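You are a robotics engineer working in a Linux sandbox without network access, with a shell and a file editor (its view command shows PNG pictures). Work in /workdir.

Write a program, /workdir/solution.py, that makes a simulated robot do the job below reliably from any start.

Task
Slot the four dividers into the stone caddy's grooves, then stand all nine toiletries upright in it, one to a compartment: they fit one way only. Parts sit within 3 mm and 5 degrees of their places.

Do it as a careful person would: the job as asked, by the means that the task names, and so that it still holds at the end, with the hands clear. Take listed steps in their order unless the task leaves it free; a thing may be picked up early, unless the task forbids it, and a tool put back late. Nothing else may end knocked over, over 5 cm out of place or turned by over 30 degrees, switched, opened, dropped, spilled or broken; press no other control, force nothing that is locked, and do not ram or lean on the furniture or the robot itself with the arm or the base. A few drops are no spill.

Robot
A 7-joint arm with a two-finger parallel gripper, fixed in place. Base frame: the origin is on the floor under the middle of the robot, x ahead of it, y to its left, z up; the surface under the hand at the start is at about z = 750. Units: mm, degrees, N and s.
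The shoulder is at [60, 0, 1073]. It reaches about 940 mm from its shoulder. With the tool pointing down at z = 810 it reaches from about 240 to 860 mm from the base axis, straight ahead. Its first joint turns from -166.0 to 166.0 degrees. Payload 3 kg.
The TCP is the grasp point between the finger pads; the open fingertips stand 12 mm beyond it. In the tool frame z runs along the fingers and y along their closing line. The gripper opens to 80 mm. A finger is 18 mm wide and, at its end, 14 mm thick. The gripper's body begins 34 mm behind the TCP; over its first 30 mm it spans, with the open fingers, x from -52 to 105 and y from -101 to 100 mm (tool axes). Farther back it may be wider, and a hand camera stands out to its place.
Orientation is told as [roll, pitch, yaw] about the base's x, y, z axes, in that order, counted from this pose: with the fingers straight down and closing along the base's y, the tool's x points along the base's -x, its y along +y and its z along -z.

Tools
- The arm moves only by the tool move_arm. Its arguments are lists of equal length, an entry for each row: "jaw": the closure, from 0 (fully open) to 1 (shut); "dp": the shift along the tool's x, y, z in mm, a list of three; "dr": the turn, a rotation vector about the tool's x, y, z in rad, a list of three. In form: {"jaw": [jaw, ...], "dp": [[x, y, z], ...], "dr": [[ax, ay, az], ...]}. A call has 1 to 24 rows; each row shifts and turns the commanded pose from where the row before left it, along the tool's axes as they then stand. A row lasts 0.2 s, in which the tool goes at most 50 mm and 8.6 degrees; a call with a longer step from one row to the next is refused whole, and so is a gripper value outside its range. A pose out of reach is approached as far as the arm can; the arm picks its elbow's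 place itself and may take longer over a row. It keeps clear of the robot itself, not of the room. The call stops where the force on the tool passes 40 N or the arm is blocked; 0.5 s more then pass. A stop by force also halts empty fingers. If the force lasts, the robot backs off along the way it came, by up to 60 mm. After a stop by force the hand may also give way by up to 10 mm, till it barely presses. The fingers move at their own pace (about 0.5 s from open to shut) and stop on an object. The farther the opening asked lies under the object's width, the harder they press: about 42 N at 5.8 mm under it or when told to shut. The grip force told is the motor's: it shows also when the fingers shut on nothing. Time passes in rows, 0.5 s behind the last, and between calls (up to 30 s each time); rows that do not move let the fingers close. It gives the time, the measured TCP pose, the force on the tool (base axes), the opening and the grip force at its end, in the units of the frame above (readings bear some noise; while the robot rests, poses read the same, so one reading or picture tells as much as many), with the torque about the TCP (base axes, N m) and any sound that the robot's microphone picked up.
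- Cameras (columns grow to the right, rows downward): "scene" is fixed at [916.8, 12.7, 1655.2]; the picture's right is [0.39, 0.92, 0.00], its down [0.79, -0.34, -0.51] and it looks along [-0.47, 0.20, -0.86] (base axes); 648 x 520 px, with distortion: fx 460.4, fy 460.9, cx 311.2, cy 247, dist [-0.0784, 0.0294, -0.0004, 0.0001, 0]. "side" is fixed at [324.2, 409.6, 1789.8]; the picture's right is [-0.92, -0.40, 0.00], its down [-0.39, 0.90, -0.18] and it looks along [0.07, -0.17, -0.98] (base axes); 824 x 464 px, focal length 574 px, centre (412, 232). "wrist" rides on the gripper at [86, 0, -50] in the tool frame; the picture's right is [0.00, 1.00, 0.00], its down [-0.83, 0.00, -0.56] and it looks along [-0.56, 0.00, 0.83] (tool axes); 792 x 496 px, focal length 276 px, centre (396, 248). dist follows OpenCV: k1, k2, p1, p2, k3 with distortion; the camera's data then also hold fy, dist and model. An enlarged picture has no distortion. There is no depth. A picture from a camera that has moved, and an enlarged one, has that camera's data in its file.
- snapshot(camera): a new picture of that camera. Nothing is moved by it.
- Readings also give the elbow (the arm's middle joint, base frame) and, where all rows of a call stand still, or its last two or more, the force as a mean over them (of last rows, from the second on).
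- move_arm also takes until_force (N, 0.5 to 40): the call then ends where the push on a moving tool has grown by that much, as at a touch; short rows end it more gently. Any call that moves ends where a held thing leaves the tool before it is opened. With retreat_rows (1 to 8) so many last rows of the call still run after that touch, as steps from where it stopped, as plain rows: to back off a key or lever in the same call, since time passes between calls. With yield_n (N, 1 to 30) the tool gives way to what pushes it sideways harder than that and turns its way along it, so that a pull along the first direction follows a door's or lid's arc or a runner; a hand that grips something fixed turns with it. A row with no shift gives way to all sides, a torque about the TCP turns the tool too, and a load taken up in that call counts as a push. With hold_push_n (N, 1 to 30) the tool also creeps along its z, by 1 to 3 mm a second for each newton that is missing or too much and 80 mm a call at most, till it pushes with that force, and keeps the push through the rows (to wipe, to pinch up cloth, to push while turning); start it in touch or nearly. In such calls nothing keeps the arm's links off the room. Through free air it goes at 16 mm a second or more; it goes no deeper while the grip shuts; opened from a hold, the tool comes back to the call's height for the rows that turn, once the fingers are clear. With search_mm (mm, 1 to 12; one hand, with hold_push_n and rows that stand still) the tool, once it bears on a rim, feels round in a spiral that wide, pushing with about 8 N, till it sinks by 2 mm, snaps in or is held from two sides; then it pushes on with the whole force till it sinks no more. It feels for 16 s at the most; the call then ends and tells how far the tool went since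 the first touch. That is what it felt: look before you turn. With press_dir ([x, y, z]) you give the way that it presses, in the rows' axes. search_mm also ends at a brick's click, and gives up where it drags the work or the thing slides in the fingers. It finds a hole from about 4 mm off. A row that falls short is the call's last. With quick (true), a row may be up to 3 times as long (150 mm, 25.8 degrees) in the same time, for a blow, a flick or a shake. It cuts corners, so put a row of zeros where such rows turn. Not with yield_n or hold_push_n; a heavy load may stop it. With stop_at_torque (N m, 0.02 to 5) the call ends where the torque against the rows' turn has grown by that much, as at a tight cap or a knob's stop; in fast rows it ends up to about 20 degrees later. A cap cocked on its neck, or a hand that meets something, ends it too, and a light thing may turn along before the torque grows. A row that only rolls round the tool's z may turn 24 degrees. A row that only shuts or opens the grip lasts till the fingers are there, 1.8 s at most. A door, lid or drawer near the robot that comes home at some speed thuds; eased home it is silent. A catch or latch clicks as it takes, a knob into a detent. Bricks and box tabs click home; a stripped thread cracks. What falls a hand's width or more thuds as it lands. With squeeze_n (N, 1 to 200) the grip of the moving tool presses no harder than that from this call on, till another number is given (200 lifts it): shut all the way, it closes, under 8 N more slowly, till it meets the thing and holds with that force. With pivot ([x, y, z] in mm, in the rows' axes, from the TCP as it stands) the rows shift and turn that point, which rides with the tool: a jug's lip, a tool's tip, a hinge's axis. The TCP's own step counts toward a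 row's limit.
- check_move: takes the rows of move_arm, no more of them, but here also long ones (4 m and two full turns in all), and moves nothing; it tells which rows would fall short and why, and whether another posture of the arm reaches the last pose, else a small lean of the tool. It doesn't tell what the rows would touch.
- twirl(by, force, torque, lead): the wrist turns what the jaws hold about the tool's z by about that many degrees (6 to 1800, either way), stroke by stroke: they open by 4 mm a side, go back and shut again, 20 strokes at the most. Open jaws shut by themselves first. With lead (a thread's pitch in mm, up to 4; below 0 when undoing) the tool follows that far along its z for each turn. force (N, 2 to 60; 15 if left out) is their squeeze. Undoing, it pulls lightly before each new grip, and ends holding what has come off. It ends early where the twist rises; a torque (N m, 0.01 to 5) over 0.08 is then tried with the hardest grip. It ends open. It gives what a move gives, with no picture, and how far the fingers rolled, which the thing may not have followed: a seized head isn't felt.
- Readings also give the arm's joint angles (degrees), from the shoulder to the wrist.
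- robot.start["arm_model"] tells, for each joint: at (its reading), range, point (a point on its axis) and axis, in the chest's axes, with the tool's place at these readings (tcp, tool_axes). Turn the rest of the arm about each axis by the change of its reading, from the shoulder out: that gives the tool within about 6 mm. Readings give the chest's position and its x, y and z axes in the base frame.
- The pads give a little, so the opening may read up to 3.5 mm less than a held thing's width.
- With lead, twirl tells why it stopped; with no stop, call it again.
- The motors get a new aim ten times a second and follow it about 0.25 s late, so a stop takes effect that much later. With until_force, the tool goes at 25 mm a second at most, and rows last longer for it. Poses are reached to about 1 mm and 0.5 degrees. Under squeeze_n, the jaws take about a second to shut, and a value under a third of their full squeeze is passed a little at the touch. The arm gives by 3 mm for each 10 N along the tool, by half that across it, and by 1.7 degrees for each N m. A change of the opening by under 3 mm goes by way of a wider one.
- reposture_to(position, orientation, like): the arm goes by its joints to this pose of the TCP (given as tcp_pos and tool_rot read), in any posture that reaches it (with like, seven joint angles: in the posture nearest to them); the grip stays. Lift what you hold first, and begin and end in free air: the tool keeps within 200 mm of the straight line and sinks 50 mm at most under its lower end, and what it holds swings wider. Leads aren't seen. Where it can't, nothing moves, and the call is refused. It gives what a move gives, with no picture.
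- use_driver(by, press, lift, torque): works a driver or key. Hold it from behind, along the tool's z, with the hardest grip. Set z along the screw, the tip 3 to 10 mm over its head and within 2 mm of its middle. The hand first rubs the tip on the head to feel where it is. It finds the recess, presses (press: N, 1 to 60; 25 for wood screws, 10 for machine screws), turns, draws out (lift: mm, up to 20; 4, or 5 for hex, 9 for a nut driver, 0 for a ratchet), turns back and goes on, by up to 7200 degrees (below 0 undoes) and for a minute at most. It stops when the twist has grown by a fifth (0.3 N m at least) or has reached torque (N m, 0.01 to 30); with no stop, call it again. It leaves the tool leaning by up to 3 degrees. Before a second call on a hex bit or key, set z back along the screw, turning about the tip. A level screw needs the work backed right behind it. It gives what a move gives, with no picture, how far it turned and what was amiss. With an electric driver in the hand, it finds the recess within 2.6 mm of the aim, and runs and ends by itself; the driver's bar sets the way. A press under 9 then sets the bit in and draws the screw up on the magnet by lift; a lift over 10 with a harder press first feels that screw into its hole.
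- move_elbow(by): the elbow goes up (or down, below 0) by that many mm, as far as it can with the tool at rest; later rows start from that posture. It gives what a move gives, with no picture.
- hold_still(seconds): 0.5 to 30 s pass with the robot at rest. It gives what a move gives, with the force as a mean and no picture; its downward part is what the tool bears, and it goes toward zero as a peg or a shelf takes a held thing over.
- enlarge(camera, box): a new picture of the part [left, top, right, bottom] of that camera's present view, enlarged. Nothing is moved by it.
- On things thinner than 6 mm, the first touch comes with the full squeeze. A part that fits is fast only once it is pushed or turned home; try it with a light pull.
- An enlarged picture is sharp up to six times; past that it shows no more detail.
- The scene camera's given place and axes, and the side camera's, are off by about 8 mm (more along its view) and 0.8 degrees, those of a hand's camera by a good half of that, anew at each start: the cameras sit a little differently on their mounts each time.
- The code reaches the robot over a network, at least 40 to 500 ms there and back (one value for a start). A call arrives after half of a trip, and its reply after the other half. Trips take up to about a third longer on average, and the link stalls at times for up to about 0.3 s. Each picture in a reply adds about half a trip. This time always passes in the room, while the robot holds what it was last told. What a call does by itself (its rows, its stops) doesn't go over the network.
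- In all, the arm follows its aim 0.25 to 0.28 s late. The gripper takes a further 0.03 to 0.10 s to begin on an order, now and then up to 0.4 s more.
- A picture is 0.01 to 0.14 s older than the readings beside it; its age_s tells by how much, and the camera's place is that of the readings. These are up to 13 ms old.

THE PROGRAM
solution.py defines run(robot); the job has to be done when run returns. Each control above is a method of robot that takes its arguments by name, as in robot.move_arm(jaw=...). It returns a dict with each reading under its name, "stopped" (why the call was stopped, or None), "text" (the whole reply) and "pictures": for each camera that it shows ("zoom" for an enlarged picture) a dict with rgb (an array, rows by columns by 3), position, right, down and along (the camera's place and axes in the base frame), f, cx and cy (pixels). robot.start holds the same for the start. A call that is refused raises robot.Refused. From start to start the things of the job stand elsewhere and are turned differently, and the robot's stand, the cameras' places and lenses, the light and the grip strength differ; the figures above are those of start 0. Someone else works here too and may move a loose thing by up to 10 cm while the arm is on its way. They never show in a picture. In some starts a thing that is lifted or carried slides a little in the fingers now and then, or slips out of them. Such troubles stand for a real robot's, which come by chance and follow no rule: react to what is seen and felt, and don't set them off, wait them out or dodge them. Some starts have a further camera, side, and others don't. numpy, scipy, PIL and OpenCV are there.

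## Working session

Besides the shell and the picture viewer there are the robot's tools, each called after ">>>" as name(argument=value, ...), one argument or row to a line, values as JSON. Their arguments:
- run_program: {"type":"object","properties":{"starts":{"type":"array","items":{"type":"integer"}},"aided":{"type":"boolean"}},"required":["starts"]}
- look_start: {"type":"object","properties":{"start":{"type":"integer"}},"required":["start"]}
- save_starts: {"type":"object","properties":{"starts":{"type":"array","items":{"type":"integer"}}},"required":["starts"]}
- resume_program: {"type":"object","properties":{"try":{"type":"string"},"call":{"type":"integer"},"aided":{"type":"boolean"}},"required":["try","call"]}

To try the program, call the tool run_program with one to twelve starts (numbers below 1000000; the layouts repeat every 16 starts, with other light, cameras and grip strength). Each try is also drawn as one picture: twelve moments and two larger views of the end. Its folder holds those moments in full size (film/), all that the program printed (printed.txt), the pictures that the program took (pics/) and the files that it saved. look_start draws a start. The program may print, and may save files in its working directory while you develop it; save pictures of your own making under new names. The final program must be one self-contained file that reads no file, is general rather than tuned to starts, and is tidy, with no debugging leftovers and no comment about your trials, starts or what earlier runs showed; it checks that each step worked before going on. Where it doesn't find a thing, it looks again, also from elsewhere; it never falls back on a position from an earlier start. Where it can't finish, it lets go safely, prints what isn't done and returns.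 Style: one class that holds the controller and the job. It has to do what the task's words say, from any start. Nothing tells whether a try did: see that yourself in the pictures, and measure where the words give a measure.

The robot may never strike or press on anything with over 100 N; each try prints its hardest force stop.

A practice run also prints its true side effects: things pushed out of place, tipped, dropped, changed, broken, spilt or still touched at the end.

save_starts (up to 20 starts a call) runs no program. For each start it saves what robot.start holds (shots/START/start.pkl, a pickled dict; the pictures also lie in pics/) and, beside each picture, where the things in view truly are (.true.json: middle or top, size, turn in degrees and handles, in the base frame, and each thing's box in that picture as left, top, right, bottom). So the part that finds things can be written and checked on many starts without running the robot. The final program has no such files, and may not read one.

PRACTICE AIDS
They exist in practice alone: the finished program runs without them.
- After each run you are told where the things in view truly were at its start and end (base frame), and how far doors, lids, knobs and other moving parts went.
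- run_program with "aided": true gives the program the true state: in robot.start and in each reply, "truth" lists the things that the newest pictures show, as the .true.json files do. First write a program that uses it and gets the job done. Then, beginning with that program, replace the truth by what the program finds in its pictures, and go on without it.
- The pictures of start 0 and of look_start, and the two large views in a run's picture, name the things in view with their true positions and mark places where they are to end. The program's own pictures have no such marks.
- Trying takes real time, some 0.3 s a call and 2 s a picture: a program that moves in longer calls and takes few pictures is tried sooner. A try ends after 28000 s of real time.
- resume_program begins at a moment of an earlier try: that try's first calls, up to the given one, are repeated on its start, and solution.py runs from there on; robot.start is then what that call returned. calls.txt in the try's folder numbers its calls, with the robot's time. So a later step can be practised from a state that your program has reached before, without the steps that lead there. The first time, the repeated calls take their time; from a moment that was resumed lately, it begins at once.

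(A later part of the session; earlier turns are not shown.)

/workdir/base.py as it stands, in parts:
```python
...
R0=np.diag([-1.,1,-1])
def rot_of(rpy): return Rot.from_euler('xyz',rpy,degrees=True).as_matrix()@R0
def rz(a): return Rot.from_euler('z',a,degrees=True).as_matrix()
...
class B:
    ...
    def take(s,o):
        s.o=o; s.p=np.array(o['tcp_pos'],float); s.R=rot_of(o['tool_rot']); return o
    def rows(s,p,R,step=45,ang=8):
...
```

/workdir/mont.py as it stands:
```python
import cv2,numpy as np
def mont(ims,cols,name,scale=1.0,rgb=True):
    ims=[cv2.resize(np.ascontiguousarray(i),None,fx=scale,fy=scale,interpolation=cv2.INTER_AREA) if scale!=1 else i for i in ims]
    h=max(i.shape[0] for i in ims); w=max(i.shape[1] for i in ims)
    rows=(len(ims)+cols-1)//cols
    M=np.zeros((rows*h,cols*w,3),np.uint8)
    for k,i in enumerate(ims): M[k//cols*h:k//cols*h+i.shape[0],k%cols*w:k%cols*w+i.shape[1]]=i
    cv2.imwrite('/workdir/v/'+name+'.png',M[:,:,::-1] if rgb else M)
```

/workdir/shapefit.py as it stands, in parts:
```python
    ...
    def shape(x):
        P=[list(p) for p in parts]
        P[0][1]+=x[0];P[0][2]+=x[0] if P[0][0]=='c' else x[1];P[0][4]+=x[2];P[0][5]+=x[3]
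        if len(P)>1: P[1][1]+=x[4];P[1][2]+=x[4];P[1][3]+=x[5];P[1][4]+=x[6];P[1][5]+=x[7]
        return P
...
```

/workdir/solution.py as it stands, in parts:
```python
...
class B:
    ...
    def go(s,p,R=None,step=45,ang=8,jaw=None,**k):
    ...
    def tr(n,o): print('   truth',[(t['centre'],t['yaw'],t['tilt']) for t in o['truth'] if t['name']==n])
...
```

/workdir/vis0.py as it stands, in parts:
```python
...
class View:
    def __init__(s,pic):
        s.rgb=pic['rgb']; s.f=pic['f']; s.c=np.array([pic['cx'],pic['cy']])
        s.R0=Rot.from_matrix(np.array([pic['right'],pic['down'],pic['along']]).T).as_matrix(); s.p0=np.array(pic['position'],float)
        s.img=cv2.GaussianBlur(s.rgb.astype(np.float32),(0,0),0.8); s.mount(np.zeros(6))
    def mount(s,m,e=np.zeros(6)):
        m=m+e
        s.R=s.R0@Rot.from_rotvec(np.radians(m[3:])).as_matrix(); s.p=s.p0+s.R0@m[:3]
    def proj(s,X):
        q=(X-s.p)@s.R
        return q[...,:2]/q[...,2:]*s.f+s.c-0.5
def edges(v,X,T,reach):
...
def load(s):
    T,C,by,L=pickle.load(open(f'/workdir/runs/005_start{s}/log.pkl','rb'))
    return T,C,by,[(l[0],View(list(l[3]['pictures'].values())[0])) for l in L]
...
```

View /workdir/v/hand.png

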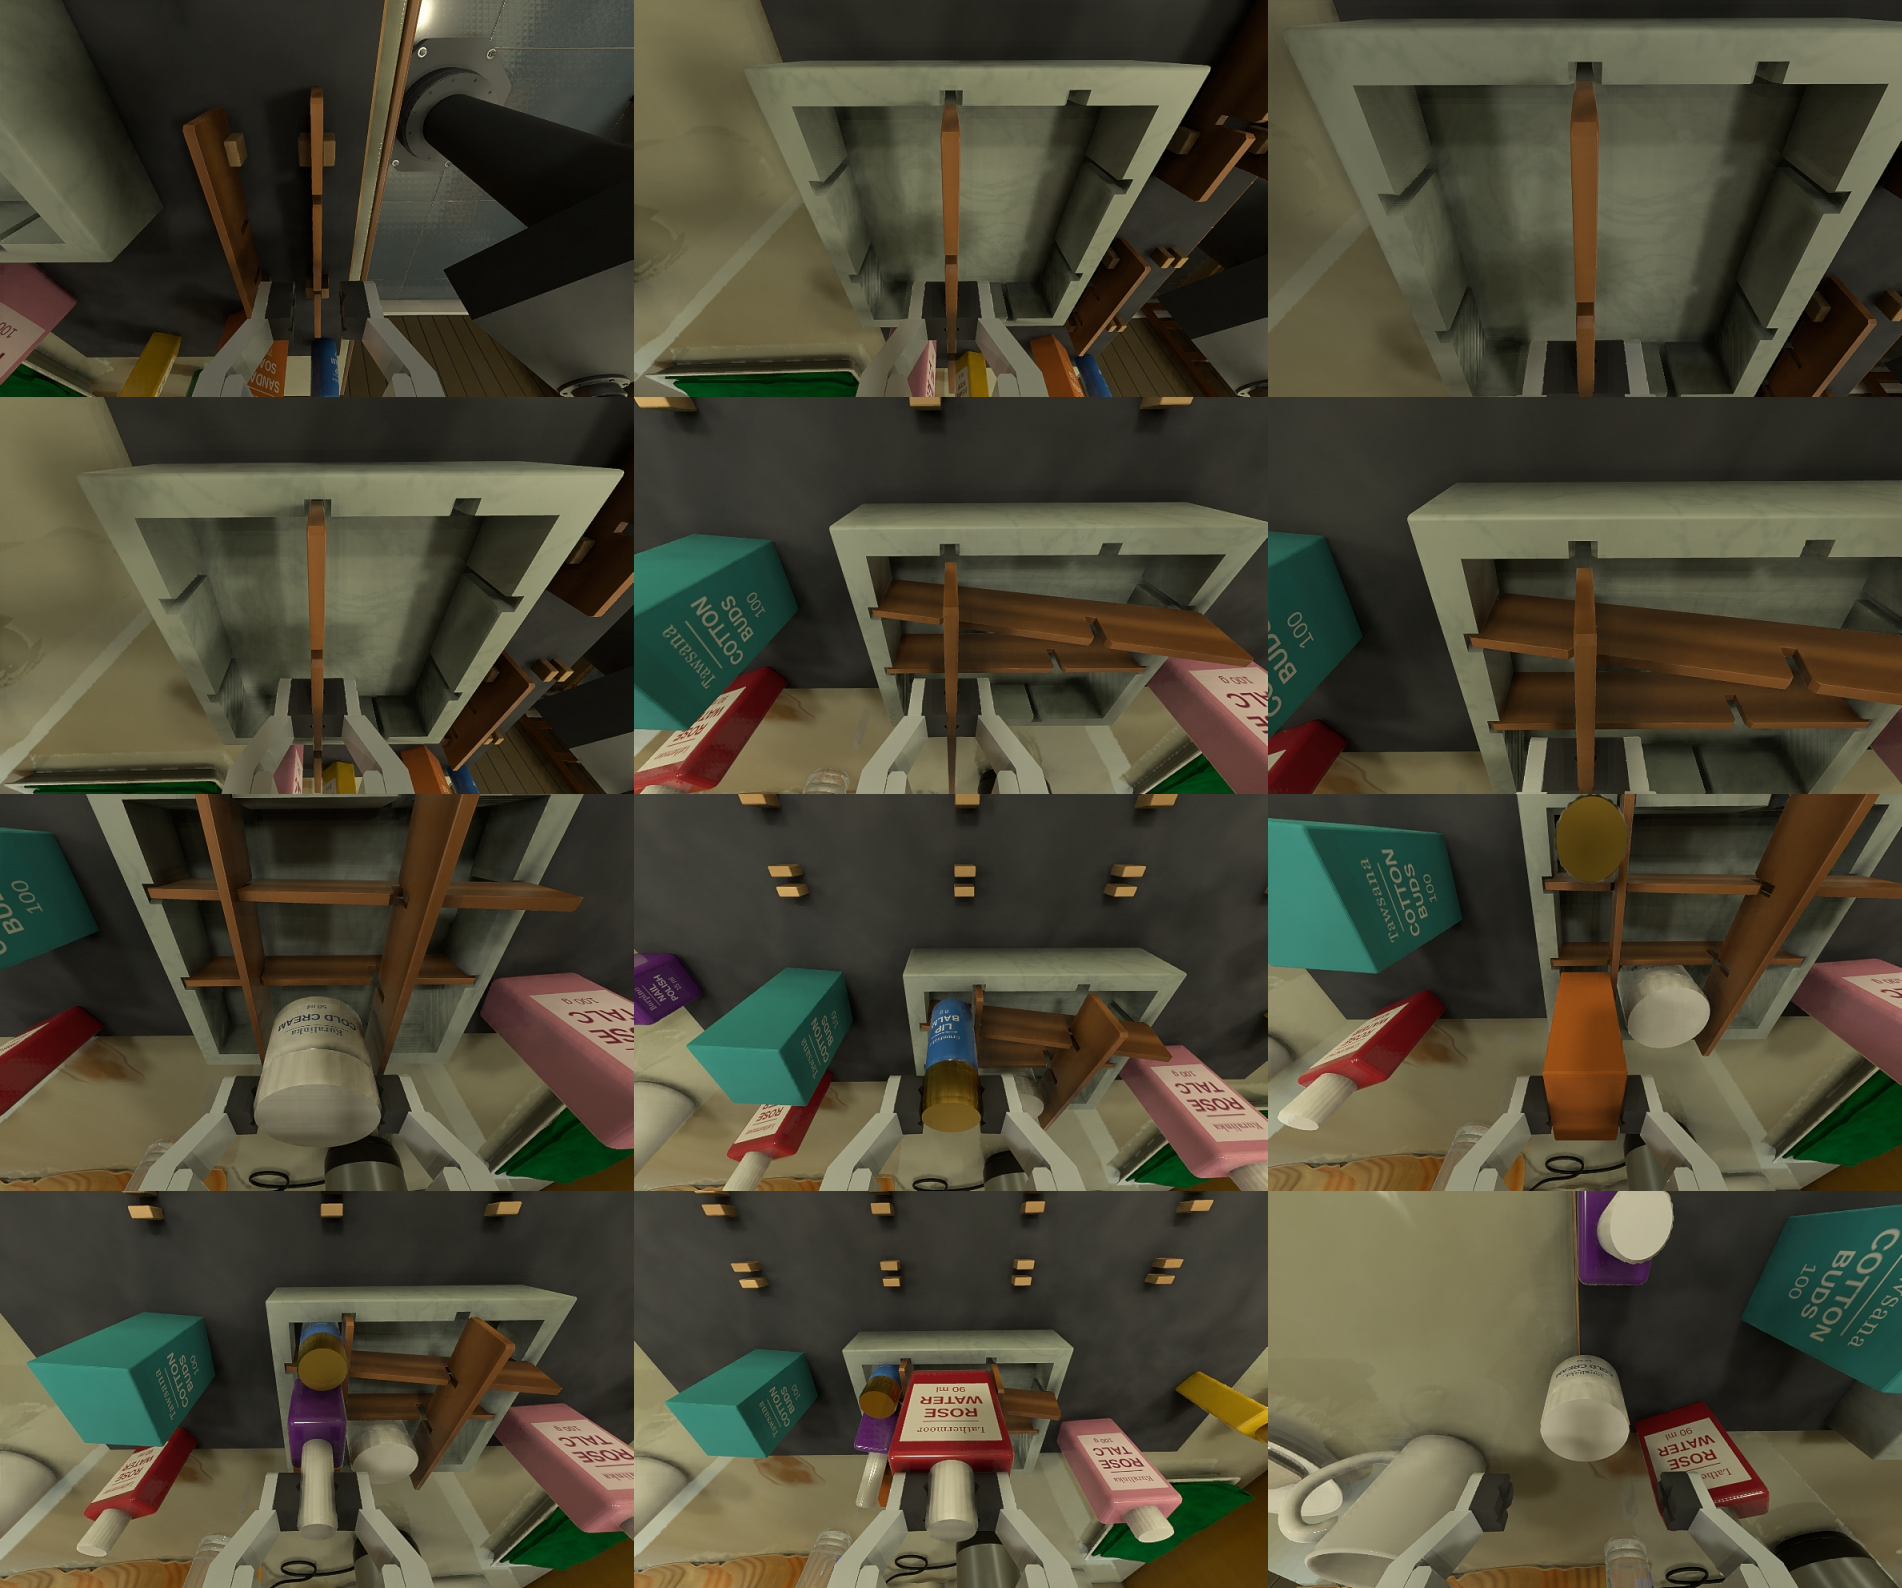

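```bash
cd /workdir
python3 - <<'E'
from vis0 import *
import mont,json
from base import rot_of
np.set_printoptions(precision=2,suppress=True,linewidth=170)
cal=pickle.load(open('calib.pkl','rb'))
ims=[]
for s in (9,0):
    T,C,by,L=load(s); V=[v for t,v in L if t=='div']
    for v,(u0,v0) in [(V[0],(-100,-124)),(V[1],(-100,-162))]:
        v.mount(cal[s][:6])
        U,Z=np.meshgrid(np.arange(-85,85,.1),np.arange(36,-4,-.1))
        X=np.stack([U+u0,U*0+v0,Z],-1)@rz(by).T+C
        g=v.proj(X).astype(np.float32); im=cv2.remap(v.rgb,g[...,0],g[...,1],cv2.INTER_CUBIC); im=np.clip(im*2.2,0,255).astype(np.uint8)
        for a in range(-80,81,10): im[:14,int((a+85)*10)]=255
        for z in (0,10,20,30): im[int((36-z)*10),:30]=255
        ims.append(im)
    break
mont.mont(ims,1,'div')
D=[]
for s in (0,6,9):
    T,C,by,L=pickle.load(open(f'runs/005_start{s}/log.pkl','rb'))
    d=[]
    for tag,p,R,o in L:
        v=View(list(o['pictures'].values())[0]); d.append(np.r_[v.R0.T@(p-v.p0),Rot.from_matrix(R.T@v.R0).as_euler('zyx',degrees=True)])
    d=np.array(d); print(d.mean(0),d.std(0)); D.append(d)
m=np.vstack(D).mean(0); Rc=Rot.from_euler('zyx',m[3:],degrees=True).as_matrix(); print(Rc.round(4).tolist(),-Rc@m[:3])
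# colours in start wrist pictures and in item close-ups
for name in ['cold cream jar','lip balm','soap carton','cotton bud box','nail polish','scent bottle','rose water bottle','talc tin','hair oil bottle','long divider','rim','board','table']:
    row=[]
    for s in (0,6,9):
        T,C,by,L=load(s); v=L[0][1]; v.mount(cal[s][:6])
        if name in('rim','board','table'): P=rz(by)@np.array({'rim':[0,-71,40],'board':[0,-100,0],'table':[330,-170,-9]}[name])+C
        else:
            t=[t for t in T if t['name']==name][0]; P=np.array(t['centre'])+[0,0,14*(name=='long divider')]
        x,y=np.round(v.proj(P)).astype(int); r=1 if name in('rim','long divider') else 4
        row.append(np.median(v.rgb[y-r:y+r+1,x-r:x+r+1].reshape(-1,3),0).astype(int))
    print('%-18s'%name,*row)
for s in range(16):
    im=pickle.load(open(f'shots/{s}/start.pkl','rb'))['pictures']['wrist']['rgb']; print(s,np.median(im[420:440,185:200].reshape(-1,3),0),im.reshape(-1,3).mean(0),end=' | ')
E
```

```text
[ -0.26  43.4   89.59  89.98 -34.21  -0.06] [0.36 0.45 0.24 0.2  0.1  0.17]
[ -0.25  43.64  89.41  90.01 -34.22  -0.03] [0.34 0.31 0.36 0.14 0.06 0.12]
[ -0.22  43.63  89.4   90.   -34.21  -0.03] [0.3  0.32 0.28 0.1  0.05 0.09]
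[[0.0001, -0.8269, -0.5623], [1.0, -0.0003, 0.0006], [-0.0006, -0.5623, 0.8269]] [ 86.33   0.21 -49.49]
cold cream jar     [146 139 109] [146 138 113] [191 187 156]
lip balm           [43 30 12] [35 30 13] [ 50  83 117]
soap carton        [117  61  17] [146  79  26] [127  73  25]
cotton bud box     [40 92 77] [47 91 76] [38 95 77]
nail polish        [90 85 68] [95 89 72] [108 109  87]
scent bottle       [109  82   3] [174 136  21] [134 105   6]
rose water bottle  [101  27  23] [112  33  29] [169 150 117]
talc tin           [142  89  84] [112  89  79] [181 119 116]
hair oil bottle    [14 40  8] [20 49 13] [40 63 16]
long divider       [112  80  49] [120  83  49] [129  88  47]
rim                [100 102  78] [108 109  87] [131 137 109]
board              [32 31 25] [36 34 30] [41 41 36]
table              [108 103  72] [102  96  75] [129 126  90]
0 [114. 113.  91.] [72.46 64.08 41.84] | 1 [67. 66. 54.] [84.81 82.77 63.83] | 2 [163. 148. 118.] [97.15 84.52 60.24] | 3 [95. 92. 77.] [97.26 90.34 66.55] | 4 [98. 90. 66.] [98.95 81.19 47.85] | 5 [89. 84. 67.] [90.3  81.71 57.06] | 6 [114. 113.  94.] [69.23 66.83 52.85] | 7 [111.5 108.5  82.5] [115.35 108.02  80.02] | 8 [75. 71. 56.] [87.1  80.61 62.48] | 9 [87. 83. 61.] [86.33 83.15 64.94] | 10 [100.  92.  71.] [91.97 84.69 64.93] | 11 [122. 124. 106.] [87.56 81.73 59.62] | 12 [122. 124.  99.] [94.05 88.04 62.9 ] | 13 [91. 85. 66.] [84.17 77.21 56.82] | 14 [181. 182. 145.] [109.64  93.28  57.05] | 15 [81. 72. 55.] [85.45 75.48 57.45] | 
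```

View /workdir/v/div.png

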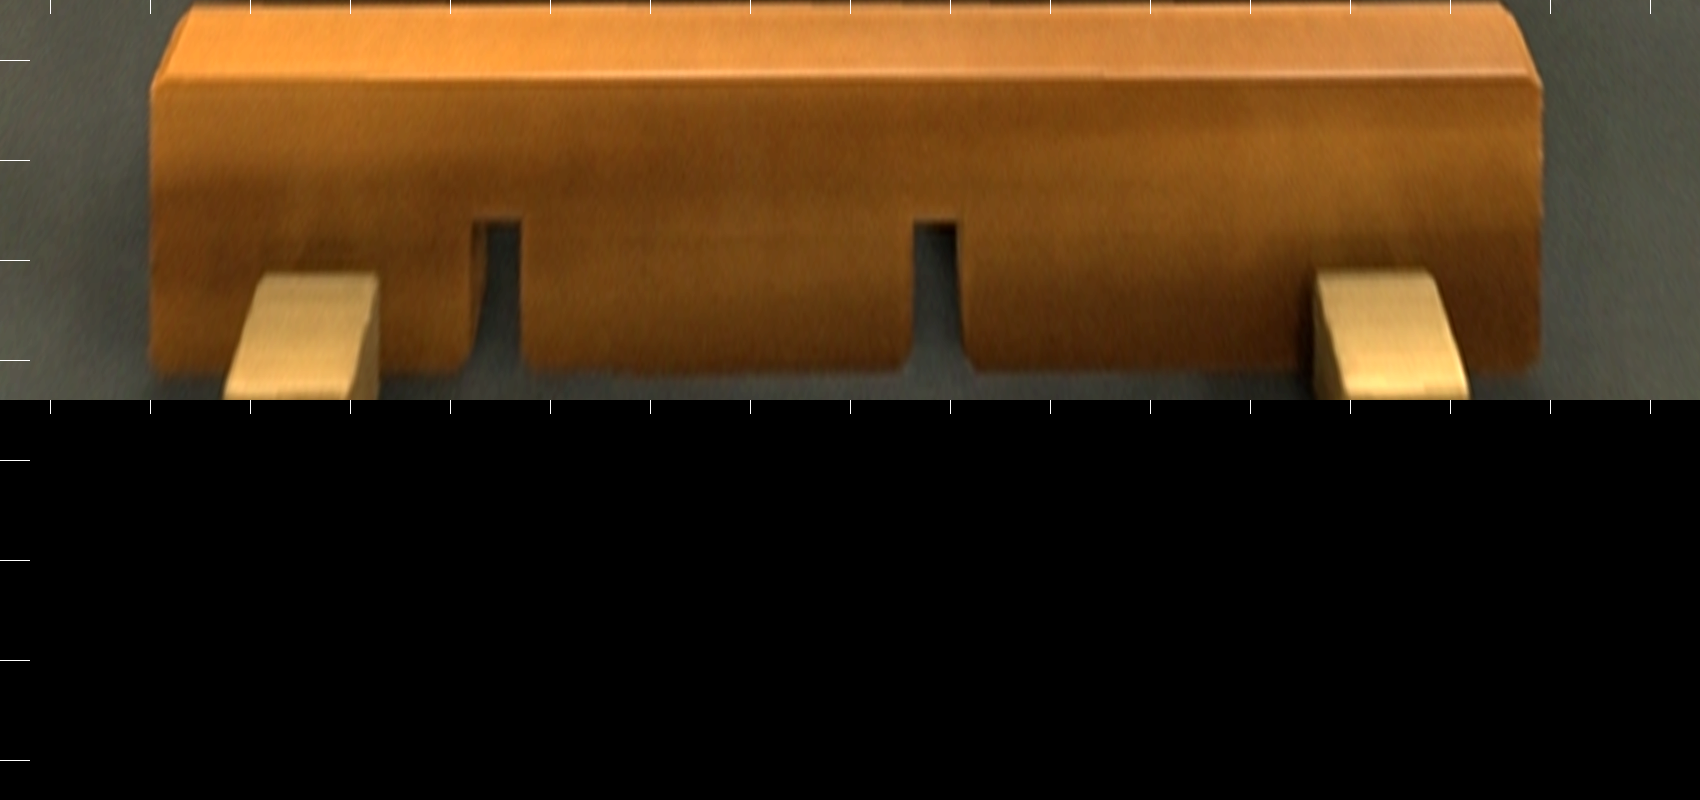

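```bash
cd /workdir
python3 - <<'E'
from vis0 import *
import mont,json
from base import rot_of
np.set_printoptions(precision=1,suppress=True,linewidth=170)
cal=pickle.load(open('calib.pkl','rb'))
for s in range(16):
    st=pickle.load(open(f'shots/{s}/start.pkl','rb')); c=st['pictures']['wrist']; R=rot_of(st['tool_rot'])
    print(R.T@(c['position']-st['tcp_pos']),(R.T@c['along']*100),c['f'],c['rgb'].shape[:2],end=' | ' if s%2==0 else '\n')
T,C,by,L=load(6); ims=[]
for k in (1,2):
    v=L[k][1]; v.mount(cal[6][:6])
    U,V=np.meshgrid(np.arange(-650,650,1.),np.arange(450,-260,-1.))
    g=v.proj(np.stack([U,V,U*0-9],-1)@rz(by).T+C).astype(np.float32); ims.append(cv2.remap(v.rgb,g[...,0],g[...,1],cv2.INTER_LINEAR))
im=np.hstack([ims[0][:,:650],ims[1][:,650:]]).copy()
for u in range(-600,601,100): cv2.line(im,(u+650,0),(u+650,710),(0,255,255),1); cv2.putText(im,str(u),(u+652,15),0,.5,(255,255,0))
for v in range(-200,401,100): cv2.line(im,(0,450-v),(1300,450-v),(0,255,255),1); cv2.putText(im,str(v),(2,447-v),0,.5,(255,255,0))
mont.mont([im],1,'room')
E
```

```text
[ 86.4   0.2 -49.5] [-56.2   0.2  82.7] 275.6 (496, 792) | [ 86.    0.1 -49.5] [-56.2  -0.   82.7] 275.6 (496, 792)
[ 86.5   0.1 -49.6] [-56.2   0.1  82.7] 275.6 (496, 792) | [ 85.9  -0.2 -49.2] [-56.3   0.   82.7] 275.6 (496, 792)
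[ 86.7  -0.1 -49.4] [-56.2  -0.1  82.7] 275.6 (496, 792) | [ 85.9   0.1 -49.9] [-56.1  -0.1  82.8] 275.6 (496, 792)
[ 86.6   0.3 -49.8] [-56.2   0.1  82.7] 275.6 (496, 792) | [ 85.6  -0.1 -48.8] [-56.4  -0.1  82.6] 275.6 (496, 792)
[ 86.3  -0.5 -49.6] [-56.2  -0.   82.7] 275.6 (496, 792) | [ 86.5  -0.2 -49.5] [-56.1   0.1  82.7] 275.6 (496, 792)
[ 86.2  -0.2 -49.4] [-56.2   0.1  82.7] 275.6 (496, 792) | [ 86.5  -0.1 -49.4] [-56.3   0.   82.7] 275.6 (496, 792)
[ 85.8   0.2 -49.6] [-56.4   0.1  82.6] 275.6 (496, 792) | [ 85.8   0.3 -49.5] [-56.2   0.   82.7] 275.6 (496, 792)
[ 86.5  -0.4 -49.6] [-56.2   0.1  82.7] 275.6 (496, 792) | [ 86.5  -0.3 -49.6] [-56.2  -0.1  82.7] 275.6 (496, 792)
```

View /workdir/v/room.png

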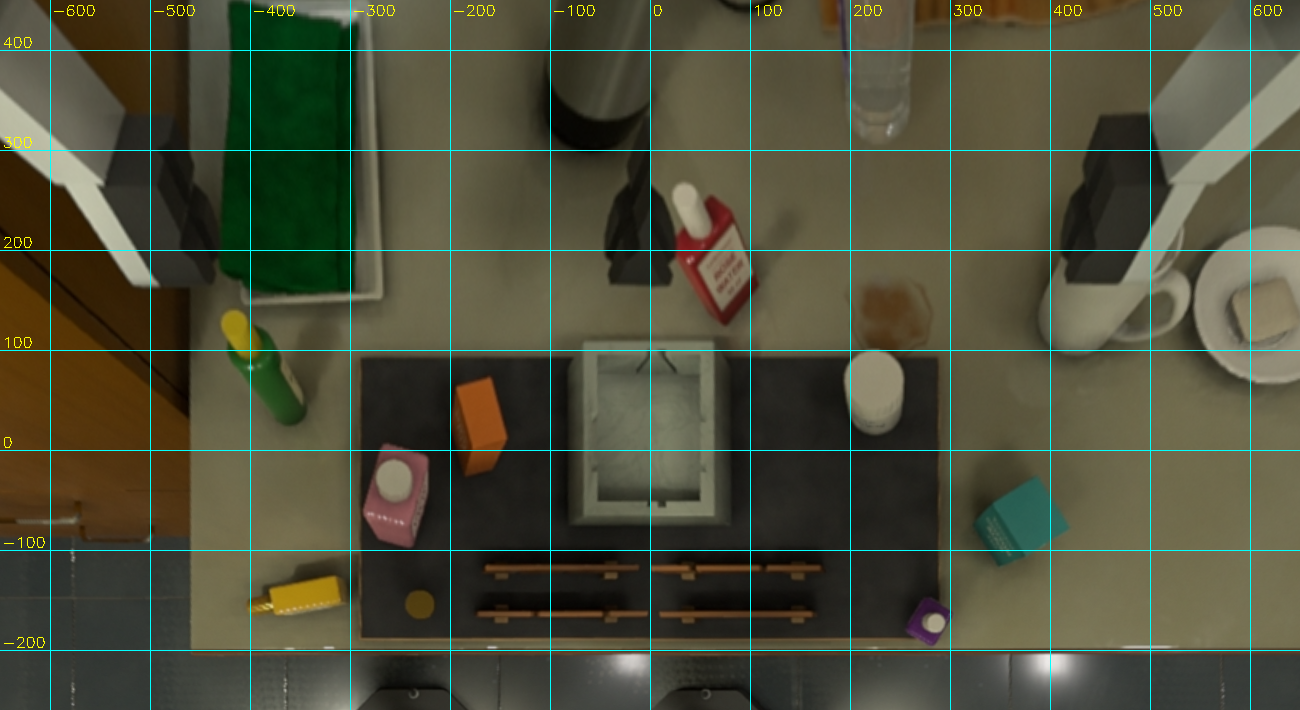

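```bash
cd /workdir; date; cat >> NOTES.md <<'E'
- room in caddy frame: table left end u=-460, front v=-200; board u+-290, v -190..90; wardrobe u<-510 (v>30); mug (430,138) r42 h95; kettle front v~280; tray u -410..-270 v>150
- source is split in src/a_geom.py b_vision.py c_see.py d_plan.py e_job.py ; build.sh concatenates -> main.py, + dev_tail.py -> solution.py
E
mkdir -p src; cat > src/a_geom.py <<'E'
"""Slot four dividers into the stone caddy, then stand nine toiletries in its compartments.

Everything is located by fitting its known shape to the wrist camera's pictures.  A pose is a
4 x 4 matrix in the base frame; lengths are in mm and angles in degrees.  The caddy's frame has x
along its long side, y away from the dividers' racks, and z = 0 on the work board.
"""
from types import SimpleNamespace as Record

import cv2
import numpy as np
from numpy.linalg import inv, norm
from scipy.spatial.transform import Rotation

# The work board and the caddy.
TABLE_Z = 750.0
BOARD_THICKNESS = 9.0
BOARD_MIDDLE, BOARD_HALF = np.array([0.0, -50.0]), np.array([290.0, 140.0])
OUTER_HALF, INNER_HALF = np.array([85.0, 77.0]), np.array([73.0, 65.0])
FLOOR, RIM = 10.0, 40.0
GROOVES = ((-25.0, 39.0), (-35.0, 9.0))
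GROOVE_MOUTH, GROOVE_DEPTH = 7.7, 5.0
DIVIDER_THICKNESS, DIVIDER_HEIGHT, CHAMFER = 4.0, 30.0, 1.5
DIVIDER_LENGTHS = (155.0, 139.0)
NOTCH_WIDTH = 5.0

# Regions round the caddy, as lower and upper corner: where loose things are looked for, and
# where the hand may go.
SEARCH_AREA = np.array([[-470.0, -215.0], [490.0, 250.0]])
HAND_AREA = np.array([[-492.0, -420.0], [500.0, 262.0]])

# name: footprint, is round, body's height, edge radius, colour, cap's (diameter, top, colour)
TOILETRIES = {
    "cold cream jar": ((51, 51), True, 50, 2.0, "white", None),
    "lip balm": ((25, 25), True, 44, 2.0, "blue", (25, 64, "gold")),
    "soap carton": ((29, 51), False, 70, 0.8, "orange", None),
    "cotton bud box": ((43, 51), False, 80, 1.0, "teal", None),
    "nail polish": ((29, 37), False, 42, 4.5, "purple", (15, 80, "white")),
    "scent bottle": ((43, 25), False, 62, 3.5, "yellow", (18, 90, "gold")),
    "rose water bottle": ((57, 25), False, 78, 4.5, "red", (20, 102, "white")),
    "talc tin": ((57, 37), False, 98, 5.0, "pink", (26, 114, "white")),
    "hair oil bottle": ((37, 37), True, 96, 4.0, "green", (20, 120, "yellow")),
}

# colour: hue, its tolerance, least and most saturation, with the caddy's stone taken as grey
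COLOURS = {
    "white": (0, 900, -1.0, 0.24), "blue": (218, 28, 0.28, 2.0), "gold": (36, 24, 0.45, 2.0),
    "orange": (24, 14, 0.60, 2.0), "teal": (180, 32, 0.25, 2.0), "purple": (287, 32, 0.28, 2.0),
    "yellow": (46, 13, 0.60, 2.0), "red": (358, 15, 0.55, 2.0), "pink": (342, 27, 0.20, 0.58),
    "green": (112, 38, 0.30, 2.0), "wood": (25, 18, 0.33, 2.0),
}

# The arm: shoulder to elbow, elbow to wrist, and from the wrist across and along the tool's axis.
UPPER_ARM, FOREARM, WRIST_OFFSET, TOOL_LENGTH = 326.6, 392.8, 88.0, 207.0
UPPER_ARM_BEND, FOREARM_BEND = 14.6, 12.1
EASY_SPAN, FULL_SPAN = 704.0, 718.5
ROLL_RANGE = (-200.0, 110.0)
FULL_OPENING = 80.0
UP = np.array([0.0, 0.0, 1.0])
DOWN = np.diag([-1.0, 1.0, -1.0, 1.0])


# ---------------------------------------------------------------- poses and solids

def shift(*offset):
    pose = np.eye(4)
    pose[:3, 3] = np.ravel(offset)
    return pose


def spin(vector):
    """The turn by a rotation vector in degrees."""
    pose = np.eye(4)
    pose[:3, :3] = cv2.Rodrigues(np.radians(np.asarray(vector, float)))[0]
    return pose


def turn(axis, degrees):
    return spin(np.eye(3)["xyz".index(axis)] * degrees)


def turn_of(pose):
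    """The rotation vector of a pose, in degrees."""
    return Rotation.from_matrix(pose[:3, :3]).as_rotvec(degrees=True)


def apply(pose, points):
    return np.asarray(points, float) @ pose[:3, :3].T + pose[:3, 3]


def unit(vectors):
    return vectors / (norm(vectors, axis=-1, keepdims=True) + 1e-12)


def raised(pose, height):
    return shift(0, 0, height) @ pose


def placed(pose, point, where):
    """The pose shifted so that its own `point` comes to lie at `where`."""
    return shift(where - apply(pose, point)) @ pose


def angle_between(a, b):
    return np.degrees(np.arccos(np.clip(np.sum(a * b, axis=-1), -1, 1)))


def bearing(vector):
    return np.degrees(np.arctan2(vector[1], vector[0]))


def ramp(value, zero, one):
    return np.clip((value - zero) / (one - zero), 0, 1)


def lattice(*axes):
    """Every combination of the given coordinates, the first one running slowest."""
    return np.stack(np.meshgrid(*axes, indexing="ij"), -1).reshape(-1, len(axes)).astype(float)


def solid(x, y, z, round=False, edge=0.0, colour=None):
    """A box, or a cylinder along z, given by its extents; `core` is it without the edge radius."""
    low, high = np.array([sorted(x), sorted(y), sorted(z)], float).T
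    mid, half = (low + high) / 2, (high - low) / 2
    if round:
        angles = np.radians(np.arange(0, 360, 7.5))
        corners = np.array([(np.cos(a), np.sin(a), end) for a in angles for end in (-1, 1)])
    else:
        corners = lattice((-1, 1), (-1, 1), (-1, 1))
    return Record(mid=mid, half=half, round=round, edge=edge, colour=colour,
                  core=mid + corners * (half - edge))


def skin(part):
    """Points at most 7 mm apart all over a solid."""
    points = lattice(*[np.linspace(-1, 1, int(half / 3.5) + 2) for half in part.half])
    points = points[np.abs(points).max(1) == 1]
    if part.round:
        points[:, :2] = unit(points[:, :2]) * np.abs(points[:, :2]).max(1, keepdims=True)
    return part.mid + points * part.half


def gaps(parts, points):
    """How far each point is at least from the solids; below zero inside them."""
    least = np.full(len(points), np.inf)
    for part in parts:
        offset = np.abs(points - part.mid)
        if part.round:
            offset[:, :2] = np.hypot(offset[:, :1], offset[:, 1:2])
        least = np.minimum(least, (offset - part.half).max(1))
    return least


def screened(eye, points, screens, margin):
    """Which points are hidden from the eye by the screens, a list of (pose, solid)."""
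    if not screens or not len(points):
        return np.zeros(len(points), bool)
    frames = np.array([shift(-part.mid) @ inv(pose) for pose, part in screens])
    half = np.array([part.half for _, part in screens])[:, None] + margin
    rounds = np.array([part.round for _, part in screens])
    start = (frames[:, :3, :3] @ eye + frames[:, :3, 3])[:, None]
    ray = (points - eye) @ frames[:, :3, :3].transpose(0, 2, 1) + 1e-9
    enter, leave = (-np.sign(ray) * half - start) / ray, (np.sign(ray) * half - start) / ray
    if rounds.any():
        foot, along = start[rounds, :, :2], ray[rounds, :, :2]
        a, b = (along ** 2).sum(2), (foot * along).sum(2)
        root = np.sqrt(np.maximum(b * b - a * ((foot ** 2).sum(2) - half[rounds, :, 0] ** 2), 0))
        enter[rounds, :, :2] = ((-b - root) / a)[..., None]
        leave[rounds, :, :2] = ((-b + root) / a)[..., None]
    enter, leave = enter.max(2), leave.min(2)
    return ((enter < leave) & (leave > 0) & (enter < 1 - 1.5 / norm(points - eye, axis=1))).any(0)


def fingers(opening):
    """The fingers' solids in the tool's frame."""
    steps = ((0, 14, -8, 12, 9), (6, 21, -21, -8, 10), (12, 27, -34, -18, 11))
    return [solid((-wide, wide), (side * (opening / 2 + inner), side * (opening / 2 + outer)),
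                  (back, front))
            for side in (-1, 1) for inner, outer, back, front, wide in steps]


# The rest of the hand in the tool's frame: palm, its back, block, camera, stalk and wrist.
PALM = [solid((-25, 25), (-102, 102), (-60, -34)), solid((-32, 32), (-104, 104), (-125, -60)),
        solid((-52, -25), (-18, 18), (-98, -52)), solid((76, 116), (-15, 15), (-86, -46)),
        solid((25, 80), (-6, 6), (-110, -68)), solid((-50, 50), (-50, 50), (-260, -105))]
WRIST_CAMERA = shift(86.2, 0, -49.5) @ turn("y", -34.2) @ turn("z", 90)
CADDY_WALLS = (
    [solid((s * INNER_HALF[0], s * OUTER_HALF[0]), (-OUTER_HALF[1], OUTER_HALF[1]), (0, RIM))
     for s in (-1, 1)]
    + [solid((-OUTER_HALF[0], OUTER_HALF[0]), (s * INNER_HALF[1], s * OUTER_HALF[1]), (0, RIM))
       for s in (-1, 1)])


def rim_edges(outer):
    """Points and directions along the caddy's rim: inside and round the grooves, or outside."""
    points, directions = [], []
    for axis in (0, 1):
        end, wall = (OUTER_HALF if outer else INNER_HALF)[[axis, 1 - axis]]
        corners = [(-end, wall)]
        for groove in () if outer else GROOVES[axis]:
            left, right = groove - GROOVE_MOUTH / 2, groove + GROOVE_MOUTH / 2
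            corners += [(left, wall), (left, wall + GROOVE_DEPTH),
                        (right, wall + GROOVE_DEPTH), (right, wall)]
        for side in (-1, 1):
            line = (np.array(corners + [(end, wall)]) * (1, side))[:, [axis, 1 - axis]]
            for a, b in zip(line, line[1:]):
                length = norm(b - a)
                for along in np.linspace(1.5, length - 1.5, max(2, int(length / 2.5))):
                    points.append([*(a + unit(b - a) * along), RIM])
                    directions.append([*unit(b - a), 0])
    return np.array(points), np.array(directions)


def compartments(axis):
    """The middle and the width of the caddy's three columns (axis 0) or rows (axis 1)."""
    first, second = GROOVES[axis]
    half = DIVIDER_THICKNESS / 2
    spans = ((-INNER_HALF[axis], first - half), (first + half, second - half),
             (second + half, INNER_HALF[axis]))
    return [((low + high) / 2, high - low) for low, high in spans]


def make_thing(name, parts, round, seats, notches=()):
    """A loose thing: its frame stands under its foot, `seats` are its places in the caddy."""
    return Record(name=name, parts=parts, round=round, seats=seats, notches=notches,
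                  height=parts[-1].mid[2] + parts[-1].half[2],
                  skin=np.vstack([skin(part) for part in parts]),
                  pose=None, way_known=False, setbacks=0)


def make_dividers():
    """The long dividers, which go in first with their notches up, and then the short ones."""
    dividers = []
    for axis, (name, length) in enumerate(zip(("long", "short"), DIVIDER_LENGTHS)):
        end, half = length / 2, DIVIDER_THICKNESS / 2
        body = solid((-end, end), (-half, half), (0, DIVIDER_HEIGHT), colour="wood")
        body.core = np.vstack([
            lattice((-end, end), (-half, half), (CHAMFER, DIVIDER_HEIGHT - CHAMFER)),
            lattice((CHAMFER - end, end - CHAMFER), (-half, half), (0, DIVIDER_HEIGHT))])
        seats = [shift(0, groove, FLOOR) if axis == 0 else shift(groove, 0, FLOOR) @ turn("z", 90)
                 for groove in GROOVES[1 - axis]]
        notch_level = DIVIDER_HEIGHT * (0.75, 0.25)[axis]
        notches = [np.array([groove, 0, notch_level]) for groove in GROOVES[axis]]
        dividers += [make_thing(name + " divider", [body], False, seats, notches) for _ in seats]
    return dividers


def make_toiletries():
    """The toiletries, shortest first, each with the tightest compartment that takes it."""
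    toiletries = []
    for name, ((width, depth), round, height, edge, colour, cap) in TOILETRIES.items():
        parts = [solid((-width / 2, width / 2), (-depth / 2, depth / 2), (0, height),
                       round, edge, colour)]
        if cap:
            across = (-cap[0] / 2, cap[0] / 2)
            parts.append(solid(across, across, (height, cap[1]), True, 1.2, cap[2]))
        x, y = (min((room, middle) for middle, room in compartments(axis) if room > size)[1]
                for axis, size in enumerate((width, depth)))
        seats = [shift(x, y, FLOOR) @ turn("z", yaw) for yaw in range(0, 360, 15 if round else 180)]
        toiletries.append(make_thing(name, parts, round, seats))
    return sorted(toiletries, key=lambda thing: thing.height)

E
cat > src/b_vision.py <<'E'

# ---------------------------------------------------------------- pictures

def make_view(picture):
    """A picture with its camera; `told` is the camera's pose as the robot gives it."""
    told = shift(picture["position"])
    axes = np.array([picture["right"], picture["down"], picture["along"]], float).T
    told[:3, :3] = Rotation.from_matrix(axes).as_matrix()
    rgb = cv2.GaussianBlur(np.asarray(picture["rgb"], np.float32), (0, 0), 0.8)
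    return Record(rgb=rgb, told=told, camera=told, f=float(picture["f"]),
                  centre=np.array([picture["cx"], picture["cy"]], float) - 0.5,
                  size=np.array(rgb.shape[1::-1]), stone=np.ones(3), hand=[], maps={})


def project(view, points):
    seen = (points - view.camera[:3, 3]) @ view.camera[:3, :3]
    return seen[..., :2] / np.maximum(seen[..., 2:], 1e-3) * view.f + view.centre


def in_frame(view, pixels, border=2):
    return ((pixels > border) & (pixels < view.size - 1 - border)).all(-1)


def sample(image, pixels):
    """The image at an array of pixel positions."""
    grid = np.clip(pixels, -1e4, 1e4).astype(np.float32).reshape(-1, 2)
    count = len(grid)
    grid = np.resize(grid, (count // 512 + 1, 512, 2))
    values = cv2.remap(image, grid, None, cv2.INTER_LINEAR, borderMode=cv2.BORDER_REPLICATE)
    return values.reshape(-1, *image.shape[2:])[:count].reshape(pixels.shape[:-1] + image.shape[2:])


def pixels_per_mm(view, point):
    return view.f / max((point - view.camera[:3, 3]) @ view.camera[:3, 2], 30.0)


def balanced(view):
    """The picture in units of the stone's colour."""
    if "balanced" not in view.maps:
        view.maps["balanced"] = (view.rgb / view.stone).astype(np.float32)
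    return view.maps["balanced"]


def likeness(view, colour):
    """For each pixel, from 0 to 1, how well it has that colour."""
    if colour not in view.maps:
        hue, saturation, value = cv2.split(cv2.cvtColor(balanced(view), cv2.COLOR_RGB2HSV))
        aim, tolerance, least, most = COLOURS[colour]
        strength = (ramp(value, 0.3, 0.5) if colour == "white"
                    else ramp(saturation * value, 0.03, 0.07))
        view.maps[colour] = (
            ramp(np.abs((hue - aim + 180) % 360 - 180), tolerance, 0.6 * tolerance) * strength
            * ramp(saturation, least - 0.05, least + 0.05)
            * ramp(saturation, most + 0.05, most - 0.05)).astype(np.float32)
    return view.maps[colour]


def contrast(a, b):
    """From 0 to 1, how plainly two balanced colours differ."""
    return ramp(norm(a - b, axis=-1) / (norm(a + b, axis=-1) / 2 + 0.3), 0.03, 0.18)


def unobstructed(view):
    """1 where the picture isn't covered by the fingers."""
    if "open" not in view.maps:
        free = np.ones(view.rgb.shape[:2], np.float32)
        for pose, part in view.hand:
            corners = np.round(project(view, apply(pose, part.core))).astype(np.int32)
            cv2.fillConvexPoly(free, cv2.convexHull(corners), 0.0)
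        free[[0, -1]] = free[:, [0, -1]] = 0
        view.maps["open"] = cv2.erode(free, np.ones((3, 3), np.uint8))
    return view.maps["open"]


def outline(view, part, pose, spacing):
    """Points about `spacing` mm apart on a solid's silhouette, and their outward normals."""
    core, eye = apply(pose, part.core), view.camera[:3, 3]
    if ((core - eye) @ view.camera[:3, 2]).min() < 5:
        return np.empty((0, 3)), np.empty((0, 3))
    starts = core[cv2.convexHull(project(view, core).astype(np.float32), returnPoints=False)[:, 0]]
    sides = np.roll(starts, -1, 0) - starts
    normals = np.cross(sides, starts - eye)
    lengths = norm(normals, axis=1) / norm(starts + sides / 2 - eye, axis=1) + 1e-9
    ends = np.cumsum(lengths)
    along = np.arange(spacing / 2, ends[-1], spacing)
    side = np.searchsorted(ends, along)
    points = starts[side] + sides[side] * (1 - (ends[side] - along) / lengths[side])[:, None]
    normals = unit(normals[side])
    normals *= np.sign(np.sum(normals * (points - core.mean(0)), 1))[:, None]
    return points + part.edge * normals, normals


def visible_outlines(view, thing, pose, spacing, screens):
    """For each part of a thing: the part, and the points and normals of its outline in sight."""
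    for part in thing.parts:
        points, normals = outline(view, part, pose, spacing)
        own = [(pose, other) for other in thing.parts if other is not part]
        eye = view.camera[:3, 3]
        hidden = screened(eye, points, own, 0.0) | screened(eye, points, screens, 0.7)
        yield part, points[~hidden], normals[~hidden]


def outline_marks(view, part, points, normals):
    """For outline points: has the inside the part's colour, unlike the outside; are they seen."""
    step = min(2.2, part.half.min() * 0.9) * normals
    inner, outer = project(view, points - step), project(view, points + step)
    marks = sample(likeness(view, part.colour), inner)
    marks *= contrast(sample(balanced(view), inner), sample(balanced(view), outer))
    if part.colour != "white":
        marks *= 1 - 0.6 * sample(likeness(view, part.colour), outer)
    seen = sample(unobstructed(view), inner) * sample(unobstructed(view), outer)
    return marks * seen, seen


def match_edges(view, points, normals, reach, colour=None):
    """Find the picture's edge within `reach` pixels across each point of a model's edge."""
    pixels = project(view, points)
    across = unit((normals @ view.camera[:3, :3])[:, :2])
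    along = across[:, ::-1] * (1, -1)
    steps = np.arange(-reach - 2, reach + 3)
    comb = (pixels[:, None, None] + steps[:, None, None] * across[:, None, None]
            + np.array([-1.5, 0, 1.5])[:, None] * along[:, None, None])
    profile = sample(view.rgb, comb).mean(2)
    slope = norm(profile[:, 2:] - profile[:, :-2], axis=2)
    merit = np.minimum(slope, 10 + 0.3 * slope) * np.exp(-0.5 * (steps[1:-1] / reach) ** 2)
    if colour:
        inner = sample(likeness(view, colour), comb[:, 1:-1, 1] - 2.5 * across[:, None])
        outer = sample(likeness(view, colour), comb[:, 1:-1, 1] + 2.5 * across[:, None])
        merit *= (0.3 + inner) * (1.3 - outer * (0.5 if colour == "white" else 1.0))
    peak = (slope[:, 1:-1] >= slope[:, :-2]) & (slope[:, 1:-1] >= slope[:, 2:])
    row, best = np.arange(len(points)), (merit[:, 1:-1] * peak).argmax(1) + 1
    before, top, after = slope[row, best - 1], slope[row, best], slope[row, best + 1]
    offset = steps[best + 1] + 0.5 * (before - after) / np.minimum(before - 2 * top + after, -1e-6)
    found = peak[row, best - 1] & (top > 3) & in_frame(view, pixels)
    return Record(view=view, points=points[found], across=across[found],
                  pixels=(pixels + offset[:, None] * across)[found],
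                  sought=int(in_frame(view, pixels).sum()))


def misses(match, points):
    """By how many pixels the points miss their matched edges, and the gradient of that."""
    view = match.view
    seen = apply(inv(view.camera), points)
    lean = np.sum(match.across * seen[:, :2], 1) / seen[:, 2]
    gradient = np.c_[match.across, -lean] * (view.f / seen[:, 2:])
    miss = np.sum((project(view, points) - match.pixels) * match.across, 1)
    return miss, gradient @ view.camera[:3, :3].T


def robust_step(miss, slopes, scale, drift, prior):
    """A Gauss-Newton step that heeds no outliers and is drawn back toward zero drift."""
    weighted = slopes.T * (0.3 / (1 + (miss / scale) ** 2) ** 2)
    return -np.linalg.solve(weighted @ slopes + prior, weighted @ miss + prior @ drift)


def fit_pose(matcher, pose, pivot, axes, spread, reaches):
    """Fit a pose to edges.  `spread` tells how far it may shift along and turn about `axes`.

    `matcher(pose, reach)` gives the matched edges.  Returns the pose, the share of the edges in
    sight that support it, and the matches.
    """
    basis = np.kron(np.eye(2), axes)
    prior = basis @ np.diag(np.asarray(spread, float) ** -2) @ basis.T
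    anchor, drift, fitted = apply(inv(pose), pivot), np.zeros(6), pose
    for reach in reaches:
        matches, start = matcher(fitted, reach), inv(fitted)
        if not sum(len(match.points) for match in matches):
            return fitted, 0.0, matches
        for _ in range(3):
            centre, rows = apply(fitted, anchor), []
            for match in matches:
                points = apply(fitted @ start, match.points)
                miss, gradient = misses(match, points)
                scale = max(0.6, 0.45 * reach * pixels_per_mm(match.view, centre))
                rows.append(np.c_[miss, np.full(len(miss), scale), gradient,
                                  np.radians(np.cross(points - centre, gradient))])
            rows = np.vstack(rows)
            drift += robust_step(rows[:, 0], rows[:, 2:], rows[:, 1], drift, prior)
            fitted = shift(pivot + drift[:3]) @ spin(drift[3:]) @ shift(-pivot) @ pose
    support = np.sum(np.abs(rows[:, 0]) < 1.2) / max(sum(match.sought for match in matches), 1)
    return fitted, support, matches


def board_guesses(views):
    """Likely poses of the caddy: a light block on a dark oblong with light table round it."""
    step, count = 8.0, 260
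    cells = lattice((np.arange(count) - 60) * step, (np.arange(count) - 120) * step, [TABLE_Z + 15])
    local = lattice(np.arange(-55, 56) * step, np.arange(-55, 56) * step, [0])
    yaws = np.arange(0, 360, 4)
    scores = np.zeros((len(yaws), count, count), np.float32)
    for view in views:
        pixels = project(view, cells)
        seen = sample(unobstructed(view), pixels).reshape(count, count)
        light = sample(np.log(view.rgb.mean(2) + 5), pixels).reshape(count, count) * seen
        for index, yaw in enumerate(yaws):
            spots = apply(turn("z", -yaw), local)[:, :2]
            beyond = (np.abs(spots - BOARD_MIDDLE) - BOARD_HALF).max(1)
            on_caddy = (np.abs(spots) - OUTER_HALF).max(1)
            table = (beyond > 5) & (beyond < 60) & (spots[:, 1] > BOARD_MIDDLE[1] - BOARD_HALF[1])
            means = []
            for region in (on_caddy < 0, table, (beyond < -5) & (on_caddy > 5)):
                kernel = (region / region.sum()).reshape(111, 111).astype(np.float32)
                share = cv2.filter2D(seen, -1, kernel)
                mean = cv2.filter2D(light, -1, kernel) / np.maximum(share, 0.01)
                means.append(np.where(share > 0.6, mean, np.nan))
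            scores[index] += np.nan_to_num(np.minimum(means[0], means[1]) - means[2])
    guesses = []
    for _ in range(3):
        index, i, j = np.unravel_index(scores.argmax(), scores.shape)
        x, y, _ = cells[i * count + j]
        guesses.append(shift(x, y, TABLE_Z + BOARD_THICKNESS) @ turn("z", yaws[index]))
        scores[:, max(i - 10, 0):i + 11, max(j - 10, 0):j + 11] = -9
    return guesses

E
cat > src/c_see.py <<'E'

class CaddyJob:
    """The robot's controller, its picture of the table, and the job."""

    def __init__(self, robot):
        self.robot = robot
        self.take_reply(robot.start)
        self.tool = self.tool_as_read()
        self.jaw = 0.0
        self.shoulder = (np.array(robot.start["chest position"], float)
                         + robot.start["arm_model"]["point"][0])
        self.mount = np.eye(4)          # the wrist camera's true pose, from its told pose
        self.stone = np.ones(3)         # the colour of the caddy's rim in that camera
        self.caddy = None
        self.dividers, self.toiletries = make_dividers(), make_toiletries()
        self.things = self.dividers + self.toiletries
        self.held = None                # the thing in the fingers
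        self.hold = None                # its pose in the tool's frame

    # ------------------------------------------------------------ looking

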